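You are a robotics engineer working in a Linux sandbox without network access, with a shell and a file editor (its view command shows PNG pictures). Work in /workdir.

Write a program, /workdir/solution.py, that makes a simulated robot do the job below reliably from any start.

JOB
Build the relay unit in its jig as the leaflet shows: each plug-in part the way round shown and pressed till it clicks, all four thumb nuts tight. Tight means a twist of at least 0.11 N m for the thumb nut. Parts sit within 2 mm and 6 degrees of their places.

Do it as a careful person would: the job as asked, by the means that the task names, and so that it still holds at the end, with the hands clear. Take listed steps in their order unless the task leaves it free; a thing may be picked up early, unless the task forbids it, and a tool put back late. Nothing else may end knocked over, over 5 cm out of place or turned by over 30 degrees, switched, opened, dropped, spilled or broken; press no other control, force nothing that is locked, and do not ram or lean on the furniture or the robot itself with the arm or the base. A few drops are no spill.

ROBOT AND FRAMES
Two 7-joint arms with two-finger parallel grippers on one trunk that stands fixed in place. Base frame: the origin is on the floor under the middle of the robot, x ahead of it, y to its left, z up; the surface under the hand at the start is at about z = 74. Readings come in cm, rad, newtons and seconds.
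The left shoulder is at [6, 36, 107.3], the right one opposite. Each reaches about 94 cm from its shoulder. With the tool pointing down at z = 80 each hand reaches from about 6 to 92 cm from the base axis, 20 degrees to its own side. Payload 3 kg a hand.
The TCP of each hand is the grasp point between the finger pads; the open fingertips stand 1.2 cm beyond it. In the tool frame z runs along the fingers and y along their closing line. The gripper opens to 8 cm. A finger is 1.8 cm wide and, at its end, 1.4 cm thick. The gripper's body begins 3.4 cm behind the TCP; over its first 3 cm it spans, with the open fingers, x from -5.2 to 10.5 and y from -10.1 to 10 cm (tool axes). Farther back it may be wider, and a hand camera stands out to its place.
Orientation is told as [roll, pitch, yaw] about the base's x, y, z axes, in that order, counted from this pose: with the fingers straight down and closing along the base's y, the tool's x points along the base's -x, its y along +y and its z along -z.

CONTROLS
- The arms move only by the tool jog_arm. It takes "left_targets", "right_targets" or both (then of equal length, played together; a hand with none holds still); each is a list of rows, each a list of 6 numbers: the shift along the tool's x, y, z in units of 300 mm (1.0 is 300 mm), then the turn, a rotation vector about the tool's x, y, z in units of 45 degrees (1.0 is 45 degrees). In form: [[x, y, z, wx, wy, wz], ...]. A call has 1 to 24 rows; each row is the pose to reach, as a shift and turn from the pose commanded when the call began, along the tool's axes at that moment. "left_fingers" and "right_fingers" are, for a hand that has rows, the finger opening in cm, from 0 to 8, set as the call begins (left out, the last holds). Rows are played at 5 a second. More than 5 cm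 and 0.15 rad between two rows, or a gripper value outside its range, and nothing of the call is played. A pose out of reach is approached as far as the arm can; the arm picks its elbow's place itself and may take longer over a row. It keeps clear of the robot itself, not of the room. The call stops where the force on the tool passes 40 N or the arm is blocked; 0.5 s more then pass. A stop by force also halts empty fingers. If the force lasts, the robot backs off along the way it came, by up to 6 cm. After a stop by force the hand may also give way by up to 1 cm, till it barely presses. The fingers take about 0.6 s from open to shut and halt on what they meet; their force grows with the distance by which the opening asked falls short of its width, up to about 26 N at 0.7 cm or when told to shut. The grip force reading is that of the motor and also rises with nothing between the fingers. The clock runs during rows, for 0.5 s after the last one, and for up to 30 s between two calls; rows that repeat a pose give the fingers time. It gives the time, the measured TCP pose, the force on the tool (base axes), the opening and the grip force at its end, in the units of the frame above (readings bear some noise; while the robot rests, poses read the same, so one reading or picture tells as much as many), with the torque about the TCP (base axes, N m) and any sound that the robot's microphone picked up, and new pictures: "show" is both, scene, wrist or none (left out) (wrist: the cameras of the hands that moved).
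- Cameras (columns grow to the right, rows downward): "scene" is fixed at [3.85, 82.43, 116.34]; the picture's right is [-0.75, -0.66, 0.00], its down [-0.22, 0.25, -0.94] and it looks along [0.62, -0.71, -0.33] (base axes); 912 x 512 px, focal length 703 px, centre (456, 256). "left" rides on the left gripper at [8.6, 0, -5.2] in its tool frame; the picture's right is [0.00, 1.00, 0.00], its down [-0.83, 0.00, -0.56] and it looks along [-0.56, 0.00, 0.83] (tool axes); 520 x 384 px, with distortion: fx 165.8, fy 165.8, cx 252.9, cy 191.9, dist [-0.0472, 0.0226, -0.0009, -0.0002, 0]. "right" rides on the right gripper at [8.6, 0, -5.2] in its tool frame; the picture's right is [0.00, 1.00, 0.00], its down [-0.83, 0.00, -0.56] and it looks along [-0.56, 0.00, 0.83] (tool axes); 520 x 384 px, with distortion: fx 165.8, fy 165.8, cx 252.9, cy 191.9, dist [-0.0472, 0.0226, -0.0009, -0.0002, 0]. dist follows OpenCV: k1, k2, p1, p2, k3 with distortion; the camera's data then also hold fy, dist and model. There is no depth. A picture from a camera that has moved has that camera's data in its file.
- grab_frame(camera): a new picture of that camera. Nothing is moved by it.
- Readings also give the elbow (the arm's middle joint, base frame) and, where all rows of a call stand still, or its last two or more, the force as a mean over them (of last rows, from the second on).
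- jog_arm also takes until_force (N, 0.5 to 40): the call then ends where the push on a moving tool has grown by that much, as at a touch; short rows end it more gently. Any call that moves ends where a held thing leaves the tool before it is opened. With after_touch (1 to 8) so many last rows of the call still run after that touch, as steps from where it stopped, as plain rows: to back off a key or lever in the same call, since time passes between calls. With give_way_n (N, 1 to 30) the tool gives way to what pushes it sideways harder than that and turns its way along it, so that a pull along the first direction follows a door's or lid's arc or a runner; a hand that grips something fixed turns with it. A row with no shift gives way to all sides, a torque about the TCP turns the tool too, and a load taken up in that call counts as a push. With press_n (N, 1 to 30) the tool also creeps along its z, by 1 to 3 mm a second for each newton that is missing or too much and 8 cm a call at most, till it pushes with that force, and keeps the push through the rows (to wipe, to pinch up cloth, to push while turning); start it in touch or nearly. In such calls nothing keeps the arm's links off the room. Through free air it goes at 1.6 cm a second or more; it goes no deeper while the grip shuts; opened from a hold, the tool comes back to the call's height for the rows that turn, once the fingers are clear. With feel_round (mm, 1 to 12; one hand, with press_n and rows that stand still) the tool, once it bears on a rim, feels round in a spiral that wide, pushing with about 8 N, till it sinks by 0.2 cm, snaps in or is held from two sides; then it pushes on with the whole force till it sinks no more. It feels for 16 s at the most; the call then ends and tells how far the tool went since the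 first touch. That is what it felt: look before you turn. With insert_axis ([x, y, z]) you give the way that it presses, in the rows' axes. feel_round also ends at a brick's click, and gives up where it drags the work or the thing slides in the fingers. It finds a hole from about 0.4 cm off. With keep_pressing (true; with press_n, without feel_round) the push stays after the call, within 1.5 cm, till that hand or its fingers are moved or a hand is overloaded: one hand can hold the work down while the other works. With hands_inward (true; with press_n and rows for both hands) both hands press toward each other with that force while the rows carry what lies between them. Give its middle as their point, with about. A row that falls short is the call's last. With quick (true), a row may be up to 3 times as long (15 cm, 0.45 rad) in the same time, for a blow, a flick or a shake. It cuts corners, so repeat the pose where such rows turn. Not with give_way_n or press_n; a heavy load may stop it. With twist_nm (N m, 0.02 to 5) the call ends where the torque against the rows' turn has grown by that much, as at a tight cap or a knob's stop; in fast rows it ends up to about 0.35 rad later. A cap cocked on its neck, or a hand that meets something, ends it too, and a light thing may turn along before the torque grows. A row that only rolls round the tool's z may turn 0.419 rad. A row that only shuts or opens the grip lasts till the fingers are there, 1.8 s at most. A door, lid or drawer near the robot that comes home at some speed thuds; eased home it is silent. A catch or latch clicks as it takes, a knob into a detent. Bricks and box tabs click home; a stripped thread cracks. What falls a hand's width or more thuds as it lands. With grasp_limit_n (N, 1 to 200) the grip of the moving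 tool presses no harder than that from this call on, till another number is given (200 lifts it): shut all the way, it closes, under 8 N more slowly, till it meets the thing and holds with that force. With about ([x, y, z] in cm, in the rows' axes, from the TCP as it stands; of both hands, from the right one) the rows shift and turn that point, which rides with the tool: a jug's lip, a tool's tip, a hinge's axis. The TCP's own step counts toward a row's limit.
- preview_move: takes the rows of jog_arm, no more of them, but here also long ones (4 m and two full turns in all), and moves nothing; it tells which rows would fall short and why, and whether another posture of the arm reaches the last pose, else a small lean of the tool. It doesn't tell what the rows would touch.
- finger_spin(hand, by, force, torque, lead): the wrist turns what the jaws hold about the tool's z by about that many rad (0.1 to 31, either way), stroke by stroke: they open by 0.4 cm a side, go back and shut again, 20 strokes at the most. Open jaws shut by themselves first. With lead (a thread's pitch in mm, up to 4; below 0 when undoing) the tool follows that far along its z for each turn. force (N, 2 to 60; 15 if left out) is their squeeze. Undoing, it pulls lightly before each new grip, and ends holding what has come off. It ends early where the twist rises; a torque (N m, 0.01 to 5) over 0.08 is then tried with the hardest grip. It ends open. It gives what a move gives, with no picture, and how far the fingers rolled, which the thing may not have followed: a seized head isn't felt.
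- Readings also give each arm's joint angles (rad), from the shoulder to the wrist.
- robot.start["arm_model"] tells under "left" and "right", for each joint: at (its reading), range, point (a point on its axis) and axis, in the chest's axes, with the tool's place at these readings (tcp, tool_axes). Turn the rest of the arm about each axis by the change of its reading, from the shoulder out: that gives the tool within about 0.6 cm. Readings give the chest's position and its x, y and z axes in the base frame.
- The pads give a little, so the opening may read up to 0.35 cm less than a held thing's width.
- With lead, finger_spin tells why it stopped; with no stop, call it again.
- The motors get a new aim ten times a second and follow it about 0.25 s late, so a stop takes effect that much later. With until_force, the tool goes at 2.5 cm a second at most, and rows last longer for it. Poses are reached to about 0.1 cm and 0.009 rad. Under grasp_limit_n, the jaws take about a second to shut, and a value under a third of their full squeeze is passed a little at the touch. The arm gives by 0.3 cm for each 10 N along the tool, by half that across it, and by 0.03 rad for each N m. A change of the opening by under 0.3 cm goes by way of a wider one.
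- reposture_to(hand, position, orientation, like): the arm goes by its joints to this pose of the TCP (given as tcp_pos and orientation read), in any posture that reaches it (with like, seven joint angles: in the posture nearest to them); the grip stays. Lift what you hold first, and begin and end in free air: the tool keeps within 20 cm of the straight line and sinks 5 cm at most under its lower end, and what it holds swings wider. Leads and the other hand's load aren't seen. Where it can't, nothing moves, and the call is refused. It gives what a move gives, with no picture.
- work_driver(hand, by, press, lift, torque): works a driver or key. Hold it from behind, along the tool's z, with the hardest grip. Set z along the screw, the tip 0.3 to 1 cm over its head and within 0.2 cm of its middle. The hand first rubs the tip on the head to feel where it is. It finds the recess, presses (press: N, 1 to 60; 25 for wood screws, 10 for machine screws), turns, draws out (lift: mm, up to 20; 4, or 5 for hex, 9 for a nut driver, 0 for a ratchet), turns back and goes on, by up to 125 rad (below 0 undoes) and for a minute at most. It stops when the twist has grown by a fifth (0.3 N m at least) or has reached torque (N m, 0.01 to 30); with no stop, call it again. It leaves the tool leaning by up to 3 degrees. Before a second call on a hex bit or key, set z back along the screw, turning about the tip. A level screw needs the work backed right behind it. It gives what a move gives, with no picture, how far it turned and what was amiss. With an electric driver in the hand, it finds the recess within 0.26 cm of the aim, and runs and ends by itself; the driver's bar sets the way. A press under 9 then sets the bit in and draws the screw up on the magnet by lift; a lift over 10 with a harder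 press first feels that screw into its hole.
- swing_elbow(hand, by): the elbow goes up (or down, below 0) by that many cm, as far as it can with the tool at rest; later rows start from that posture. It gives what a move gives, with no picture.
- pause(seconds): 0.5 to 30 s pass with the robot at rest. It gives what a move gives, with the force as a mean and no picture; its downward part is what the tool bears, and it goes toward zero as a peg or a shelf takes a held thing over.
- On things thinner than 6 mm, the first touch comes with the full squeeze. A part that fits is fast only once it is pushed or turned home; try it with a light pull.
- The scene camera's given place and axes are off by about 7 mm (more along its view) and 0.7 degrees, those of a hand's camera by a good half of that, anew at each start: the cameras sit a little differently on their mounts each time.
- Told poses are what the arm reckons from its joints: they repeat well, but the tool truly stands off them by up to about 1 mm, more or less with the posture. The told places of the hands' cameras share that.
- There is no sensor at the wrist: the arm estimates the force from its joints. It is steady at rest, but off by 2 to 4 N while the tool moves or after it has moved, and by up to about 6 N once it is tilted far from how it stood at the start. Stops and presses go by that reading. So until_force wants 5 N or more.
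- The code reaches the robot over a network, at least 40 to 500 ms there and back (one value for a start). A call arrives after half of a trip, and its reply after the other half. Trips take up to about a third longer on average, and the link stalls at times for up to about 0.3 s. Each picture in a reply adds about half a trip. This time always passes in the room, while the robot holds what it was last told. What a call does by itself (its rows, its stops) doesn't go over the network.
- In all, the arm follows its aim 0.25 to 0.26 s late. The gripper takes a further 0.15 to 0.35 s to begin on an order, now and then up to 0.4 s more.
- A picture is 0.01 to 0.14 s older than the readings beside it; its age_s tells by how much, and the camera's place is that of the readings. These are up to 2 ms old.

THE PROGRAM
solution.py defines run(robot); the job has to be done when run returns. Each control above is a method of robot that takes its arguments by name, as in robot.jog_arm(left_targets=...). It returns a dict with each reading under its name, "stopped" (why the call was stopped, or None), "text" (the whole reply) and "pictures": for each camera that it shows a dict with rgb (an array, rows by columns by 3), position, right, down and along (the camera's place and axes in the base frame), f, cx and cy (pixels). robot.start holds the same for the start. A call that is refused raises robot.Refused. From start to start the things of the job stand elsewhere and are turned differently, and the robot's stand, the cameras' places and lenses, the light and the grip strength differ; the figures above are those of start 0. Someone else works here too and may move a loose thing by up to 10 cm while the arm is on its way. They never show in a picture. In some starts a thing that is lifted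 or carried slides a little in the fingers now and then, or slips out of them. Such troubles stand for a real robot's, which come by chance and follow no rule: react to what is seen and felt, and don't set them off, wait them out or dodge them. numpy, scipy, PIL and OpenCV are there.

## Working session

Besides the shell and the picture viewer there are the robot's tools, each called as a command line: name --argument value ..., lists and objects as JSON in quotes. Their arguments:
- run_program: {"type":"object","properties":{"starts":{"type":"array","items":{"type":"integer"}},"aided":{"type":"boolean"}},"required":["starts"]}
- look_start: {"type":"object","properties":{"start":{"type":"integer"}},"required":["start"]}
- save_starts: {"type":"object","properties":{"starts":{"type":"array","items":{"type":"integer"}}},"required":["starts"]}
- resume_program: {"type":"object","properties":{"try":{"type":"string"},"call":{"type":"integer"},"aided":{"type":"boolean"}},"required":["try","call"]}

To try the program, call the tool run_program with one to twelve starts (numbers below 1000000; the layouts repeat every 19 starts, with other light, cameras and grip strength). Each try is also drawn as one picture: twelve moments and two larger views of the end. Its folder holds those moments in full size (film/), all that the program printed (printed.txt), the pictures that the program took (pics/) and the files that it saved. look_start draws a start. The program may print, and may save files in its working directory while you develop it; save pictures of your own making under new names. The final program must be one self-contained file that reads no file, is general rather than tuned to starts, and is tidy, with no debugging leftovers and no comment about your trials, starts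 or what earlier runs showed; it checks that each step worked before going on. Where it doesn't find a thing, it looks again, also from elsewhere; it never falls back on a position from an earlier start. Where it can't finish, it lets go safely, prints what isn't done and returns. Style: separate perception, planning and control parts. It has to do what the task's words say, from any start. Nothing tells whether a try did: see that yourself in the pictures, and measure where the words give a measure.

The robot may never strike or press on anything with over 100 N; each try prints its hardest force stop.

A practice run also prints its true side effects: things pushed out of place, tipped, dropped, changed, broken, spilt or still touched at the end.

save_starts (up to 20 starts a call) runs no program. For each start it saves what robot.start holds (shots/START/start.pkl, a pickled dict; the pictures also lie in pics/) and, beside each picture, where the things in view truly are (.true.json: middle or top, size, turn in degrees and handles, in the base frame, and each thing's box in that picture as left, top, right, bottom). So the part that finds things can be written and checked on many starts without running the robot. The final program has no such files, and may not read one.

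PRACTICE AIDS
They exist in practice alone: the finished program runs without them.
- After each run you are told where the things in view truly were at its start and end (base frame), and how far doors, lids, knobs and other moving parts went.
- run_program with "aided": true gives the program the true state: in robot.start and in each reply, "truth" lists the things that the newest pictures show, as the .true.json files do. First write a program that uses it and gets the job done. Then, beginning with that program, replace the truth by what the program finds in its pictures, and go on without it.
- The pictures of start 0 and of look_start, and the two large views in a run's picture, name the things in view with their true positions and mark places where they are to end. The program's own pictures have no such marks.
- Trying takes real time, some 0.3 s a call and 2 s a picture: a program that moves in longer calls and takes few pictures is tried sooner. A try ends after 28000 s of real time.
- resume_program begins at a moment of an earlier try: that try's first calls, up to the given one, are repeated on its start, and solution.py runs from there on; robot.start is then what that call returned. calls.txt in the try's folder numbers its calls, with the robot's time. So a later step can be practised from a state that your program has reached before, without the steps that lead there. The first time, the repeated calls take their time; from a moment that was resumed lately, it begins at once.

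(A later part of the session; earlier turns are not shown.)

```bash
cd /workdir && ls -la . src dev runs && cat src/a_geometry.py src/b_catalogue.py
```

```text
.:
total 76
drwxr-xr-x  8 agent agent  4096 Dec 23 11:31 .
drwxr-xr-x 22 root  root   4096 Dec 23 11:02 ..
drwxr-xr-x  2 agent agent  4096 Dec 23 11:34 dev
drwxr-xr-x  2 agent agent  4096 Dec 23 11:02 pics
drwxr-xr-x 13 agent agent  4096 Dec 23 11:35 runs
drwxr-xr-x 21 agent agent  4096 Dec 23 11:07 shots
-rw-r--r--  1 agent agent 40956 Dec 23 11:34 solution.py
drwxr-xr-x  2 agent agent  4096 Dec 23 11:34 src
drwxr-xr-x  3 agent agent  4096 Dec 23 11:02 start0

dev:
total 56
drwxr-xr-x 2 agent agent 4096 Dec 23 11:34 .
drwxr-xr-x 8 agent agent 4096 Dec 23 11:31 ..
-rw-r--r-- 1 agent agent 2521 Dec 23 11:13 ba.py
-rw-r--r-- 1 agent agent 1384 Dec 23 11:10 geo.py
-rwxr-xr-x 1 agent agent   63 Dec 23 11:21 last.sh
-rw-r--r-- 1 agent agent 3016 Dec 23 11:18 lib.py
-rw-r--r-- 1 agent agent 2364 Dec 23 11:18 m_all.py
-rw-r--r-- 1 agent agent 2009 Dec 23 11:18 m_jig.py
-rw-r--r-- 1 agent agent 2240 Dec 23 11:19 m_parts.py
-rwxr-xr-x 1 agent agent  107 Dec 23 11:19 mkx.sh
-rw-r--r-- 1 agent agent  526 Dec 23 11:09 mont.py
-rw-r--r-- 1 agent agent 2897 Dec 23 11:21 x2.py
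-rw-r--r-- 1 agent agent 1943 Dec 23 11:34 x3.py
-rw-r--r-- 1 agent agent 1784 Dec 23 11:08 xlib.py

runs:
total 52
drwxr-xr-x 13 agent agent 4096 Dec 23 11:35 .
drwxr-xr-x  8 agent agent 4096 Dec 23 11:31 ..
drwxr-xr-x  3 agent agent 4096 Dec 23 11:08 002_start1
drwxr-xr-x  4 agent agent 4096 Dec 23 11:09 003_start1
drwxr-xr-x  4 agent agent 4096 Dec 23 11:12 004_start1
drwxr-xr-x  4 agent agent 4096 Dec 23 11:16 005_start1
drwxr-xr-x  4 agent agent 4096 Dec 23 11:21 006_start1
drwxr-xr-x  4 agent agent 4096 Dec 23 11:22 007_start1
drwxr-xr-x  4 agent agent 4096 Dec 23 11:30 008_start1
drwxr-xr-x  4 agent agent 4096 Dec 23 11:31 009_start1
drwxr-xr-x  4 agent agent 4096 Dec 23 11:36 010_start0
drwxr-xr-x  4 agent agent 4096 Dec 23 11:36 010_start14
drwxr-xr-x  4 agent agent 4096 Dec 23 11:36 010_start2

src:
total 56
drwxr-xr-x 2 agent agent  4096 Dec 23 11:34 .
drwxr-xr-x 8 agent agent  4096 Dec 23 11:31 ..
-rw-r--r-- 1 agent agent  9782 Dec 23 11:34 a_geometry.py
-rw-r--r-- 1 agent agent  5682 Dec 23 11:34 b_catalogue.py
-rw-r--r-- 1 agent agent 10354 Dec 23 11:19 c_views.py
-rw-r--r-- 1 agent agent  2508 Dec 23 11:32 d_finding.py
-rw-r--r-- 1 agent agent  6773 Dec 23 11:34 f_planning.py
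-rw-r--r-- 1 agent agent  3914 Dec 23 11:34 h_control.py
"""Builds the relay unit in its jig, in the order and the way round that the leaflet shows.

Parts of this file: geometry, catalogue (what the things look like), perception, planning,
control, and the job. Lengths are in cm, poses are 4 x 4 matrices in the robot's base frame.
"""
import functools
import itertools
from dataclasses import dataclass, field

import cv2
import numpy as np
from scipy.spatial.transform import Rotation

# =============================================================================================
# Geometry
# =============================================================================================

X, Y, Z = np.eye(3)


def pose(rotation=np.eye(3), position=(0, 0, 0)):
    result = np.eye(4)
    result[:3, :3] = rotation
    result[:3, 3] = position
    return result


def shift(x=0.0, y=0.0, z=0.0):
    return pose(position=(x, y, z))


def turn(axis, degrees):
    return pose(Rotation.from_rotvec(np.radians(degrees) * np.asarray(axis)).as_matrix())


def inverse(frame):
    return pose(frame[:3, :3].T, -frame[:3, 3] @ frame[:3, :3])


def carry(frame, points):
    """Points given in a frame, told in the frame's parent."""
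    return np.asarray(points) @ frame[:3, :3].T + frame[:3, 3]


def from_step(step):
    """The pose for a shift and a rotation vector."""
    return pose(Rotation.from_rotvec(step[3:]).as_matrix(), step[:3])


def step_between(start, end):
    """Shift and rotation vector that lead from one pose to another, in the first one's axes."""
    relative = inverse(start) @ end
    return np.r_[relative[:3, 3], Rotation.from_matrix(relative[:3, :3]).as_rotvec()]


def separation(first, second):
    """Distance (cm) and angle (degrees) between two poses."""
    step = step_between(first, second)
    return length(step[:3]), np.degrees(length(step[3:]))


def length(vectors):
    return np.linalg.norm(vectors, axis=-1)


def unit(vectors):
    return vectors / np.maximum(length(vectors), 1e-9)[..., None]


def heading(vector):
    return np.degrees(np.arctan2(vector[1], vector[0]))


def lean(frame):
    """Angle between a frame's z axis and the vertical, in degrees."""
    return np.degrees(np.arccos(np.clip(frame[2, 2], -1, 1)))


def wrapped(degrees):
    return (degrees + 180) % 360 - 180


@dataclass
class Solid:
    """A box, or an upright cylinder that fills it."""
    colour: str
    centre: np.ndarray
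    half: np.ndarray
    is_round: bool = False

    def skeleton(self):
        """Points along the solid's edges, corners included."""
        steps = [np.linspace(-half, half, int(min(4 * half, 60)) + 2) for half in self.half]
        if self.is_round:
            angles = spread(np.pi, min(0.8, 0.8 / self.half[0]))
            ring = self.half[0] * np.c_[np.cos(angles), np.sin(angles), 0 * angles]
            return self.centre + np.vstack([ring + z * Z for z in (*steps[2][:-1:3], self.half[2])])
        ends = [(-half, half) for half in self.half]
        return self.centre + [offset for axis in range(3) for offset in
                              itertools.product(*ends[:axis], steps[axis], *ends[axis + 1:])]


def box(colour, x, y, width, depth, bottom, top):
    return Solid(colour, np.array([x, y, (bottom + top) / 2]),
                 np.array([width, depth, top - bottom]) / 2)


def cylinder(colour, x, y, diameter, bottom, top):
    solid = box(colour, x, y, diameter, diameter, bottom, top)
    solid.is_round = True
    return solid


def spread(half, pitch):
    """Evenly spaced values within +-half that keep off the ends."""
    count = max(1, round(2 * half / pitch))
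    return ((np.arange(count) + 0.5) / count * 2 - 1) * half


class Shape:
    """A rigid thing made of solids, with the queries that seeing and planning need."""

    def __init__(self, solids, pitch=0.25):
        self.solids, self.pitch = solids, pitch
        self.colours = [solid.colour for solid in solids]
        self.centres = np.array([solid.centre for solid in solids], np.float32)
        self.halves = np.array([solid.half for solid in solids], np.float32)
        self.is_round = np.array([solid.is_round for solid in solids])
        self.low = (self.centres - self.halves).min(0).astype(float)
        self.high = (self.centres + self.halves).max(0).astype(float)
        self.middle = (self.low + self.high) / 2
        self.radius = length(self.high - self.low) / 2
        self.corners = np.array(list(itertools.product(*zip(self.low, self.high))))
        self.fixed_edges = np.array([[*point, *tangent, index]
                                     for index, solid in enumerate(solids)
                                     for point, tangent in self._edges_of(solid)])

    def _edges_of(self, solid):
        sides = [(-half, half) if half > 0.03 else (0.0,) for half in solid.half]
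        if solid.is_round:
            for angle in spread(np.pi, min(self.pitch / solid.half[0], 0.6)):
                out = np.array([np.cos(angle), np.sin(angle), 0])
                for height in sides[2]:
                    yield solid.centre + solid.half[0] * out + height * Z, np.cross(Z, out)
            return
        for axis in np.flatnonzero(solid.half > 0.16):
            places = list(sides)
            places[axis] = spread(solid.half[axis] - 0.08, self.pitch)
            for offset in itertools.product(*places):
                yield solid.centre + offset, np.eye(3)[axis]

    def edges(self, eye):
        """Points on the edges and on the cylinders' outlines: place, tangent, solid's index."""
        rows = [self.fixed_edges]
        for index in np.flatnonzero(self.is_round & (self.halves[:, 2] > 0.12)):
            centre, half = self.centres[index], self.halves[index]
            towards = (eye - centre) * [1, 1, 0]
            cosine = half[0] / max(length(towards), 1e-6)
            if cosine < 0.9:
                across = np.cross(Z, unit(towards)) * np.sqrt(1 - cosine ** 2)
                rows.append([[*centre + half[0] * (cosine * unit(towards) + side * across) + z * Z,
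                              *Z, index]
                             for side in (-1, 1) for z in spread(half[2], min(self.pitch, 0.3))])
        rows = np.vstack(rows)
        return rows[:, :3], rows[:, 3:6], rows[:, 6].astype(int)

    def cast(self, eye, rays):
        """For each ray: how far it goes (inf on a miss) and the solid that it meets (or -1)."""
        rays = np.where(abs(rays) < 1e-6, 1e-6, rays).astype(np.float32)
        offsets = (self.centres - eye).astype(np.float32)
        enter, leave = [], []
        for axis in range(3):
            middle = offsets[:, axis] / rays[:, axis, None]
            reach = self.halves[:, axis] / abs(rays[:, axis, None])
            enter.append(middle - reach)
            leave.append(middle + reach)
        if self.is_round.any():
            flat, radius = offsets[self.is_round, :2], self.halves[self.is_round, 0]
            square = (rays[:, :2] ** 2).sum(1)[:, None]
            middle = rays[:, :2] @ flat.T / square
            inside = middle ** 2 - ((flat ** 2).sum(1) - radius ** 2) / square
            reach = np.sign(inside) * np.sqrt(abs(inside))
            enter[0][:, self.is_round], leave[0][:, self.is_round] = middle - reach, middle + reach
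        enter = np.maximum(np.maximum(enter[0], enter[1]), enter[2])
        leave = np.minimum(np.minimum(leave[0], leave[1]), leave[2])
        enter[(enter > leave) | (enter < 0)] = np.inf
        distance = enter.min(1)
        return distance, np.where(np.isfinite(distance), enter.argmin(1), -1)


class Bulk:
    """The solids of several placed shapes, for telling how near two such sets come."""

    def __init__(self, placed):
        solids = [(solid, place) for shape, place in placed for solid in shape.solids
                  if solid.half.min() > 0.03]
        self.axes = np.float32([place[:3, :3] for _, place in solids])
        self.centres = np.float32([carry(place, solid.centre) for solid, place in solids])
        self.halves = np.float32([solid.half for solid, _ in solids])
        self.is_round = np.array([solid.is_round for solid, _ in solids])
        self.points = np.float32(np.vstack([carry(place, solid.skeleton) for solid, place in solids]))
        self.low, self.high = self.points.min(0), self.points.max(0)

    def distances(self, points, which=slice(None)):
        """Signed distances from the points to the solids, one row for each solid."""
        offsets = abs((np.float32(points) - self.centres[which, None]) @ self.axes[which])
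        beyond, is_round = offsets - self.halves[which, None], self.is_round[which]
        beyond[is_round, :, 0] += length(offsets[is_round, :, :2]) - offsets[is_round, :, 0]
        beyond[is_round, :, 1] = -1e3
        x, y, z = np.moveaxis(beyond, 2, 0)
        outside = np.sqrt(np.maximum(x, 0) ** 2 + np.maximum(y, 0) ** 2 + np.maximum(z, 0) ** 2)
        return outside + np.minimum(np.maximum(np.maximum(x, y), z), 0)

    def gap(self, place, other, enough=3.0):
        """The gap to another bulk when this one is put at place; no more than enough."""
        back, result = inverse(place), enough
        theirs = carry(back, other.points)
        theirs = theirs[((theirs > self.low - enough) & (theirs < self.high + enough)).all(1)]
        if len(theirs):
            result = min(result, self.distances(theirs).min())
        reach = abs(back[:3, :3] @ other.axes) @ other.halves[:, :, None]
        near = (abs(carry(back, other.centres) - (self.low + self.high) / 2)
                < reach[:, :, 0] + (self.high - self.low) / 2 + max(result, 0)).all(1)
        if near.any() and result > 0:
            result = min(result, other.distances(carry(place, self.points), near).min())
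        return float(result)


# =============================================================================================
# Catalogue. Each thing's frame has the axes of the leaflet's view from above: x to the right,
# y to the back. The origin lies under a small part's foot, and on the top face of a plate.
# =============================================================================================

STUDS = [(-7.1, 4.6), (7.1, 4.6), (-7.8, -4.6), (7.8, -4.6)]
STUD_HEIGHT, COLLAR_HEIGHT, BASE_HEIGHT = 6.0, 0.8, 1.2
BOARD_THICKNESS, COVER_THICKNESS, SPACER_HEIGHT = 0.16, 0.3, 4.0
SIDES = (-1, 1)

JIG = Shape([
    box('black', 0, 0, 20.92, 14.92, -BASE_HEIGHT + 0.04, -0.45),
    box('white', 0, 0, 17.92, 11.93, -0.45, 0),
    *(cylinder('brass', x, y, 1.12, 0, COLLAR_HEIGHT) for x, y in STUDS),
    cylinder('brass', 0, 0, 1.0, 0, COLLAR_HEIGHT),
    *(cylinder('grey', x, y, 0.48, COLLAR_HEIGHT, STUD_HEIGHT) for x, y in STUDS),
    *(box('white', 8.26 * a, 6.53 * b, 3.44, 0.9, -0.45, 0.25) for a in SIDES for b in SIDES),
    *(box('white', 9.53 * a, 5.05 * b, 0.9, 2.06, -0.45, 0.25) for a in SIDES for b in SIDES),
], pitch=0.5)

BOARD = Shape([
    box('green', 0, 0, 17, 11, -BOARD_THICKNESS, 0),
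    box('blue', 0, -0.4, 2.36, 2.36, 0, 2.8),
    box('black', 0, -4.35, 1.18, 0.78, 0, 0.12),
    *(cylinder('brass', x, y, 0.98, 0, 0.01) for x, y in STUDS),
    *(cylinder('any', x, y, 0.55, 0, 0.02) for x, y in STUDS),
    *(box('black', x, 3.1, 1.44, 2.86, 0, 0.66) for x in (-4.5, -1.5, 1.5, 4.5)),
    *(box('green', x, -4.4, 3.24, 1.44, 0, 0.66) for x in (-3.2, 3.2)),
    box('yellow', -6.4, -0.8, 1.02, 2.84, 0, 1.05),
    box('red', -3.7, -0.8, 1.02, 2.84, 0, 1.05),
    box('purple', 3.6, -0.8, 1.08, 3.44, 0, 1.03),
    box('white', 6.6, -0.8, 1.65, 2.8, 0, 1.0),
], pitch=0.35)

COVER = Shape([
    box('any', 0, 0, 17.96, 11.96, -COVER_THICKNESS + 0.03, 0),
    box('black', 0, 0, 4.3, 1.12, 0, 1.78),
    box('yellow', 0, -4.75, 6.0, 1.36, 0, 0.02),
    *(cylinder('hole', x, y, 0.66, 0, 0.02) for x, y in STUDS),
], pitch=0.35)

RELAY = Shape([box('orange', 0, 0, 1.24, 2.85, 0.62, 2.97), box('black', 0, 0, 1.0, 2.4, 0, 0.62),
               box('white', 0, 0.95, 0.8, 0.68, 2.97, 3.02)])
RED_FUSE, YELLOW_FUSE = (Shape([
    box(colour, 0, 0, 0.84, 2.84, 0.66, 2.67), box('grey', 0, 0, 0.6, 2.4, 0, 0.66),
    *(box('grey', 0, side, 0.26, 0.4, 2.67, 2.7) for side in SIDES)]) for colour in ('red', 'yellow'))
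CARD = Shape([box('purple', -0.25, 0, 0.2, 3.35, 0.7, 3.45), box('purple', 0, 0, 0.6, 3.0, 0, 0.7),
              box('grey', 0.11, 0, 0.52, 2.8, 1.0, 3.2)])
CONVERTER = Shape([box('black', 0, 0, 1.54, 2.64, 0.62, 2.57), box('black', 0, 0, 1.2, 2.4, 0, 0.62),
                   cylinder('white', 0, 0.75, 0.7, 2.57, 2.62)])
PLUG = Shape([box('green', 0, 0, 3.14, 1.44, 0.63, 2.38), box('black', 0, 0, 2.82, 1.0, 0, 0.63),
              *(cylinder('grey', x, 0.2, 0.24, 2.38, 2.42) for x in spread(1.5, 0.5)),
              *(box('black', x, -0.72, 0.31, 0.03, 1.0, 1.8) for x in spread(1.5, 0.5))])
SPACER = Shape([cylinder('white', 0, 0, 1.19, 0, SPACER_HEIGHT),
                cylinder('black', 0, 0, 0.55, -0.01, SPACER_HEIGHT + 0.01)])
NUT = Shape([cylinder('brass', 0, 0, 1.96, 0.3, 1.28), cylinder('brass', 0, 0, 1.1, 0, 0.3),
             cylinder('black', 0, 0, 0.53, -0.01, 1.29)])

# What is fixed to the bench around the jig, told from the point of the bench top under the jig.
BENCH_FRONT, BENCH_BACK, BENCH_LEFT, BENCH_RIGHT = -41.0, 38.0, -56.0, 62.0
TRAY_HEIGHT = 0.5
BENCH_TOP = Shape([box('any', 0, -1.5, 240, 80, -3, 0)], pitch=50)
WALL = Shape([box('any', 0, 43.5, 240, 10, 0, 120)], pitch=50)
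TRAYS = Shape([
    box('black', -26.1, -4.5, 19, 17, 0, TRAY_HEIGHT), box('black', 26, -8, 19, 10, 0, TRAY_HEIGHT),
    *(cylinder('grey', x, -5.5, 0.35, TRAY_HEIGHT, 1.8) for x in (18.8, 23.6, 28.4, 33.2)),
    *(box('black', x, y, 1, 12, 0, 1) for x, y in ((-31, 13.5), (-21, 13.5), (21, 6.5), (31, 6.5))),
    box('black', -26, 13.5, 9, 2, 0, 0.2), box('black', 26, 6.5, 9, 2, 0, 0.2),
    *(box('grey', 11.6 * side, 0, 2.2, 2.2, 0, 0.7) for side in SIDES)], pitch=0.8)
NEIGHBOUR = Shape([box('any', -68.3, -4.5, 40, 16.5, 0, 1.2), box('any', -73, -4, 38, 16, 0, 5.5),
                   box('any', -68.6, 12, 40, 13, 0, 1.5)], pitch=50)
LEAFLET = Shape([box('white', 0, 0.3, 42.4, 0.6, 0, 30.3)], pitch=1)
LEAFLET_STAND = Shape([box('any', 0, 7.5, 42.4, 15, 0, 0.3), box('any', 0, 11.5, 22, 8, 0, 13)], pitch=50)
FURNITURE = [(BENCH_TOP, shift()), (WALL, shift()), (TRAYS, shift()), (NEIGHBOUR, shift()),
             *(placed for foot in (shift(7, 17.5), shift(-71.4, 22.0))
               for placed in ((LEAFLET, foot @ turn(X, -28)), (LEAFLET_STAND, foot)))]

# The hand, in the tool frame.
DOWN = pose(np.diag([-1.0, 1.0, -1.0]))
HAND_CAMERA = turn(Y, -34.2) @ turn(Z, 90)
HAND_CAMERA[:3, 3] = 8.63, 0, -5.2
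HAND_BODY = [
    (Shape([box('any', 0, 0, 4.0, 20.4, -6.0, -3.45), box('any', 0, 0, 5.4, 20.8, -12.8, -6.0),
            box('any', -3.9, 0, 2.7, 3.4, -8.5, -4.7), box('any', 0, 0, 7.6, 19, -15.5, -11.2),
            cylinder('any', 0, 0, 9.2, -27, -11.0)], pitch=50), shift()),
    (Shape([box('any', 0, 0, 2.7, 2.7, -2.9, -0.3)], pitch=50), HAND_CAMERA),
    (Shape([box('any', 3, 0, 7, 1.2, -0.6, 0.6)], pitch=50), shift(3, 0, -9.7) @ turn(Y, -24))]


@functools.lru_cache
def fingers(opening, margin=0.0):
    tiers = ((1.8, 1.36, -1.1, 1.2 + margin), (2.0, 2.0, -2.0, -1.1), (2.1, 2.65, -3.6, -2.0))
    return Shape([box('any', 0, side * (opening + thick + margin) / 2, wide + 2 * margin,
                      thick + margin, low, high)
                  for side in SIDES for wide, thick, low, high in tiers], pitch=50)
```

```bash
cd /workdir && cat src/c_views.py src/d_finding.py
```

```text
# =============================================================================================
# Perception
# =============================================================================================

MAT_COLOUR = np.array([92.0, 118.0, 142.0])
HUES = {'orange': (24, 10, 0.33), 'red': (358, 13, 0.35), 'yellow': (49, 10, 0.4),
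        'brass': (42, 10, 0.3), 'green': (126, 24, 0.27), 'purple': (268, 22, 0.25),
        'blue': (218, 11, 0.53)}
COLOURS = [*HUES, 'black', 'white', 'grey', 'hole', 'any']


def ramp(values, zero, one):
    return np.clip((values - zero) / (one - zero), 0, 1)


def likeness(rgb):
    """How much each balanced pixel looks like each of COLOURS, from 0 to 1."""
    hue, saturation, value = np.moveaxis(cv2.cvtColor(rgb, cv2.COLOR_RGB2HSV), 2, 0)
    chroma = saturation * value
    layers = [ramp(abs(wrapped(hue - centre)), 1.5 * width, 0.8 * width)
              * ramp(saturation, least - 0.08, least + 0.08) * ramp(chroma, 7, 16)
              for centre, width, least in HUES.values()]
    neutral = ramp(saturation, 0.25, 0.13)
    layers += [ramp(value, 66, 36) * ramp(chroma, 26, 14), neutral * ramp(value, 75, 125),
               neutral * ramp(value, 30, 60), np.full_like(value, 0.5), np.full_like(value, 0.5)]
    return np.stack(layers, 2)


class View:
    """A picture with its camera's place and lens."""

    def __init__(self, picture, camera, mount=np.eye(4), gains=None, blockers=()):
        self.camera, self.blockers = camera, list(blockers)
        axes = np.c_[picture['right'], picture['down'], picture['along']]
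        self.told = pose(Rotation.from_matrix(axes).as_matrix(), picture['position'])
        self.pose = self.told @ mount
        self.focal = np.array([picture['f'], picture.get('fy', picture['f'])])
        self.centre = np.array([picture['cx'], picture['cy']]) - 0.5
        self.distortion = np.array(picture.get('dist', np.zeros(5)), float)
        self.raw = np.asarray(picture['rgb'], np.uint8)
        self.size = np.array(self.raw.shape[1::-1])
        self.gains = np.ones(3, np.float32) if gains is None else np.float32(gains)

    @property
    def eye(self):
        return self.pose[:3, 3]

    def project(self, points):
        local = (points - self.eye) @ self.pose[:3, :3]
        depth = np.maximum(local[..., 2], 0.2 * length(local))
        x, y = local[..., 0] / depth, local[..., 1] / depth
        k1, k2, p1, p2, k3 = self.distortion
        square = x * x + y * y
        radial = 1 + square * (k1 + square * (k2 + square * k3))
        bent = [x * radial + 2 * p1 * x * y + p2 * (square + 2 * x * x),
                y * radial + 2 * p2 * x * y + p1 * (square + 2 * y * y)]
        return np.stack(bent, -1) * self.focal + self.centre

    def rays(self, pixels):
        bent = ((np.asarray(pixels, float) - self.centre) / self.focal).reshape(-1, 1, 2)
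        flat = cv2.undistortPointsIter(bent, np.eye(3), self.distortion, None, None,
                                       (cv2.TERM_CRITERIA_COUNT, 20, 0)).reshape(-1, 2)
        return unit(np.c_[flat, np.ones(len(flat))]) @ self.pose[:3, :3].T

    def contains(self, pixels, margin=3):
        return ((pixels > margin) & (pixels < self.size - 1 - margin)).all(-1)

    def sample(self, pixels):
        """Balanced colours at a 2-d array of pixel places."""
        return cv2.remap(self.raw, pixels.astype(np.float32), None, cv2.INTER_LINEAR,
                         borderMode=cv2.BORDER_REPLICATE).astype(np.float32) * self.gains

    def free_range(self, rays, others=()):
        """How far each ray gets before the hands or the other things stop it."""
        result = np.full(len(rays), np.inf)
        for shape, place in [*self.blockers, *others]:
            towards = carry(place, shape.middle) - self.eye
            near = rays @ towards > np.sqrt(max(towards @ towards - shape.radius ** 2, 0))
            near |= length(towards) < shape.radius
            if near.any():
                reach, _ = shape.cast(carry(inverse(place), self.eye), rays[near] @ place[:3, :3])
                result[near] = np.minimum(result[near], reach)
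        return result


@dataclass
class EdgeMatches:
    """Points of a shape's edges, and how far (pixels) from each the picture shows an edge."""
    points: np.ndarray
    slopes: np.ndarray
    offsets: np.ndarray
    weights: np.ndarray
    solids: np.ndarray
    is_outline: np.ndarray


def visible_edges(view, shape, place, others):
    """Edge points in sight: place, pixel, normal in the picture, solid, solids to either side."""
    eye = carry(inverse(place), view.eye)
    local, tangents, solids = shape.edges(eye)
    points = carry(place, local)
    pixels = view.project(points)
    along = view.project(carry(place, local + 0.01 * tangents)) - pixels
    ranges = length(local - eye)
    keep = view.contains(pixels) & (length(along) * ranges > 0.003 * view.focal[0])
    keep[keep] = shape.cast(eye, unit(local[keep] - eye))[0] > ranges[keep] - 0.06
    if not keep.any():
        return None
    points, pixels, solids, ranges = points[keep], pixels[keep], solids[keep], ranges[keep]
    normals = unit(along[keep])[:, ::-1] * [1, -1]
    keep, beside = np.ones(len(points), bool), []
    for side in (-1, 1):
        beside.append(shape.cast(eye, view.rays(pixels + side * normals) @ place[:3, :3])[1])
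        keep &= view.free_range(view.rays(pixels + 2 * side * normals), others) > ranges - 0.4
    beside = np.stack(beside, 1)
    keep &= (beside == solids[:, None]).any(1)
    return [each[keep] for each in (points, pixels, normals, solids, beside)] if keep.any() else None


def match_edges(view, shape, place, reach, others=()):
    """Looks across each visible edge of the shape, up to reach pixels, for the picture's edge."""
    edges = visible_edges(view, shape, place, others)
    if edges is None:
        return None
    points, pixels, normals, solids, beside = edges
    offsets = np.arange(-np.ceil(reach) - 2, np.ceil(reach) + 2.1, 0.5)
    lines = pixels[:, None] + offsets[:, None] * normals[:, None]
    aside = normals[:, None, ::-1] * [1, -1]
    profiles = sum(view.sample(lines + k * aside) for k in (-1.2, -0.4, 0.4, 1.2)) / 4
    contrast = length(profiles[:, 5:-3] + profiles[:, 6:-2] - profiles[:, 3:-5] - profiles[:, 2:-6]) / 3
    offsets = offsets[4:-4]

    codes = np.array([COLOURS.index(colour) for colour in [*shape.colours, 'any']])[beside]
    alike, rows = likeness(profiles), np.arange(len(points))
    first, second = alike[rows, :, codes[:, 0]], alike[rows, :, codes[:, 1]]
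    is_outline = codes[:, 0] != codes[:, 1]
    change = first[:, :-8] - first[:, 8:] + second[:, 8:] - second[:, :-8]
    fitting = np.where(is_outline[:, None], np.clip(0.2 + change, 0.03, 1),
                       0.02 + first[:, :-8] * first[:, 8:])
    merit = contrast / (contrast + 8) * fitting
    merit[:, [0, -1]] = 0
    merit[:, 1:-1] *= (contrast[:, 1:-1] >= contrast[:, :-2]) & (contrast[:, 1:-1] > contrast[:, 2:])
    best = np.clip((merit * np.exp(-(offsets / reach) ** 2)).argmax(1), 1, len(offsets) - 2)
    before, peak, after = (contrast[rows, best + k] for k in (-1, 0, 1))
    fine = np.clip(0.25 * (after - before) / np.maximum(2 * peak - before - after, 1e-6), -0.25, 0.25)
    slopes = np.stack([((view.project(points + 0.01 * axis) - pixels) * normals).sum(1) / 0.01
                       for axis in (X, Y, Z)], 1)
    weights = merit[rows, best] * ramp(peak, 1.0, 3.0) * np.where(is_outline, 1, 0.4)
    return EdgeMatches(points, slopes, offsets[best] + fine, weights, solids, is_outline)


def leverage(matches, frame):
    """Pixels by which the matched points move for a small step of a frame that carries them."""
    slopes = matches.slopes @ frame[:3, :3]
    return np.c_[slopes, np.cross(carry(inverse(frame), matches.points), slopes)]


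def robust_solve(jacobian, offsets, weights, stiffness, pull, scale):
    """Least squares that ignores outliers; stiffness draws the unknowns towards pull."""
    step = np.zeros(len(pull))
    for width in (2 * scale, scale, scale, scale):
        trust = weights / (1 + ((offsets - jacobian @ step) / width) ** 2) ** 2 / max(scale, 0.7) ** 2
        information = jacobian.T @ (jacobian * trust[:, None]) + stiffness
        step = np.linalg.solve(information, jacobian.T @ (trust * offsets) + stiffness @ pull)
    return step, information


@dataclass
class Fit:
    """A pose found from edges, the share of outline that the pictures bear out, and its spread."""
    pose: np.ndarray
    support: float = 0.0
    covariance: np.ndarray = field(default_factory=lambda: np.eye(6))


def stiffness_of(shifts, degrees, axes=np.eye(3)):
    """The weight of a prior that allows these shifts and turns about the given axes."""
    spreads = np.r_[np.ones(3) * shifts, np.radians(np.ones(3) * degrees)]
    both = np.kron(np.eye(2), axes)
    return both @ np.diag(spreads ** -2.0) @ both.T


def fit_pose(views, shape, guess, reaches=(6, 4, 2.5, 1.5), stiffness=None, others=(), prior=None):
    """Refines a pose until the shape's edges lie on those in the pictures."""
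    place, prior = guess, guess if prior is None else prior
    full = np.eye(6 + 3 * len(views)) / 0.02 ** 2
    full[:6, :6] = stiffness_of(1.0, 20) if stiffness is None else stiffness
    for reach in reaches:
        found = [(k, match_edges(view, shape, place, reach, others)) for k, view in enumerate(views)]
        found = [(k, matches) for k, matches in found if matches is not None]
        if not found:
            return Fit(guess)
        jacobian = np.vstack([np.c_[leverage(matches, place), np.kron(np.eye(len(views))[k], matches.slopes)]
                              for k, matches in found])
        offsets, weights, is_outline = (np.concatenate([getattr(matches, name) for _, matches in found])
                                        for name in ('offsets', 'weights', 'is_outline'))
        pull = np.r_[step_between(place, prior), np.zeros(3 * len(views))]
        step, information = robust_solve(jacobian, offsets, weights, full, pull, 0.5 * reach)
        place = place @ from_step(step[:6])
    borne_out = ramp(weights, 0.02, 0.15) * ramp(abs(offsets - jacobian @ step), 1.2, 0.5)
    support = borne_out[is_outline].sum() / max(is_outline.sum(), 8)
    return Fit(place, support, np.linalg.inv(information)[:6, :6])


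def plan_view(view, frame, width, depth, cell):
    """The picture as seen from above on a frame's x-y plane, and where it has anything to show."""
    x, y = np.meshgrid(spread(width / 2, cell), spread(depth / 2, cell))
    points = carry(frame, np.stack([x, y, 0 * x], -1))
    pixels = view.project(points)
    return view.sample(pixels), view.contains(pixels), points


def mat_gains(view, table):
    """Gains that give the blue bench mat its true colour, or None if too little of it shows."""
    pixels = np.stack(np.meshgrid(*(np.arange(8, size - 8, 6.0) for size in view.size)), -1)
    rays = view.rays(pixels)
    ranges = (table - view.eye[2]) / np.minimum(rays[:, 2], -1e-3)
    colours = view.sample(pixels).reshape(-1, 3) / view.gains
    colours = colours[(ranges < 2.2 * (view.eye[2] - table) + 10) & (view.free_range(rays) > ranges)]
    red, green, blue = colours.T
    colours = colours[(blue > 1.2 * red) & (blue > 1.05 * green) & (green > 1.08 * red)
                      & (blue < 2.2 * red) & (blue > 50) & (blue < 250)]
    return MAT_COLOUR / np.median(colours, 0) if len(colours) > 120 else None


def find_jig(views, table):
    """The jig is a bright plate in a dark frame; its studs tell the front from the back."""
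    cell, guesses = 0.5, []
    grid = np.stack([*np.meshgrid(spread(13, cell), spread(13, cell)), np.zeros((52, 52))], -1)
    for view in views:
        rgb, _, points = plan_view(view, shift(62, 0, table + BASE_HEIGHT), 90, 110, cell)
        brightness = np.log(rgb.min(2) + 15)
        for yaw in range(-180, 0, 6):
            x, y, _ = np.moveaxis(abs(carry(turn(Z, -yaw), grid)), 2, 0)
            plate = (x < 8.7) & (y < 5.7)
            bars = [(x < 6.3) & (abs(y - 6.7) < 0.5), (y < 3.8) & (abs(x - 9.7) < 0.5)]
            rim = plate & ((x > 7) | (y > 4))
            means = [cv2.filter2D(brightness, -1, np.float32(mask / mask.sum()))
                     for mask in (plate, rim, *bars)]
            score = np.minimum(*means[:2]) - np.maximum(*means[2:])
            best = np.unravel_index(score.argmax(), score.shape)
            guesses.append((score[best], shift(*points[best] - [cell / 2, cell / 2, 0]) @ turn(Z, yaw)))
    guesses.sort(key=lambda guess: -guess[0])
    level = stiffness_of([2, 2, 0.2], [0.2, 0.2, 10])
    return max((fit_pose([view], JIG, guess @ turn(Z, flip), (6, 4, 3, 2, 1.5), level)
                for _, guess in guesses[:3] for flip in (0, 180) for view in views),
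               key=lambda fit: fit.support)
```

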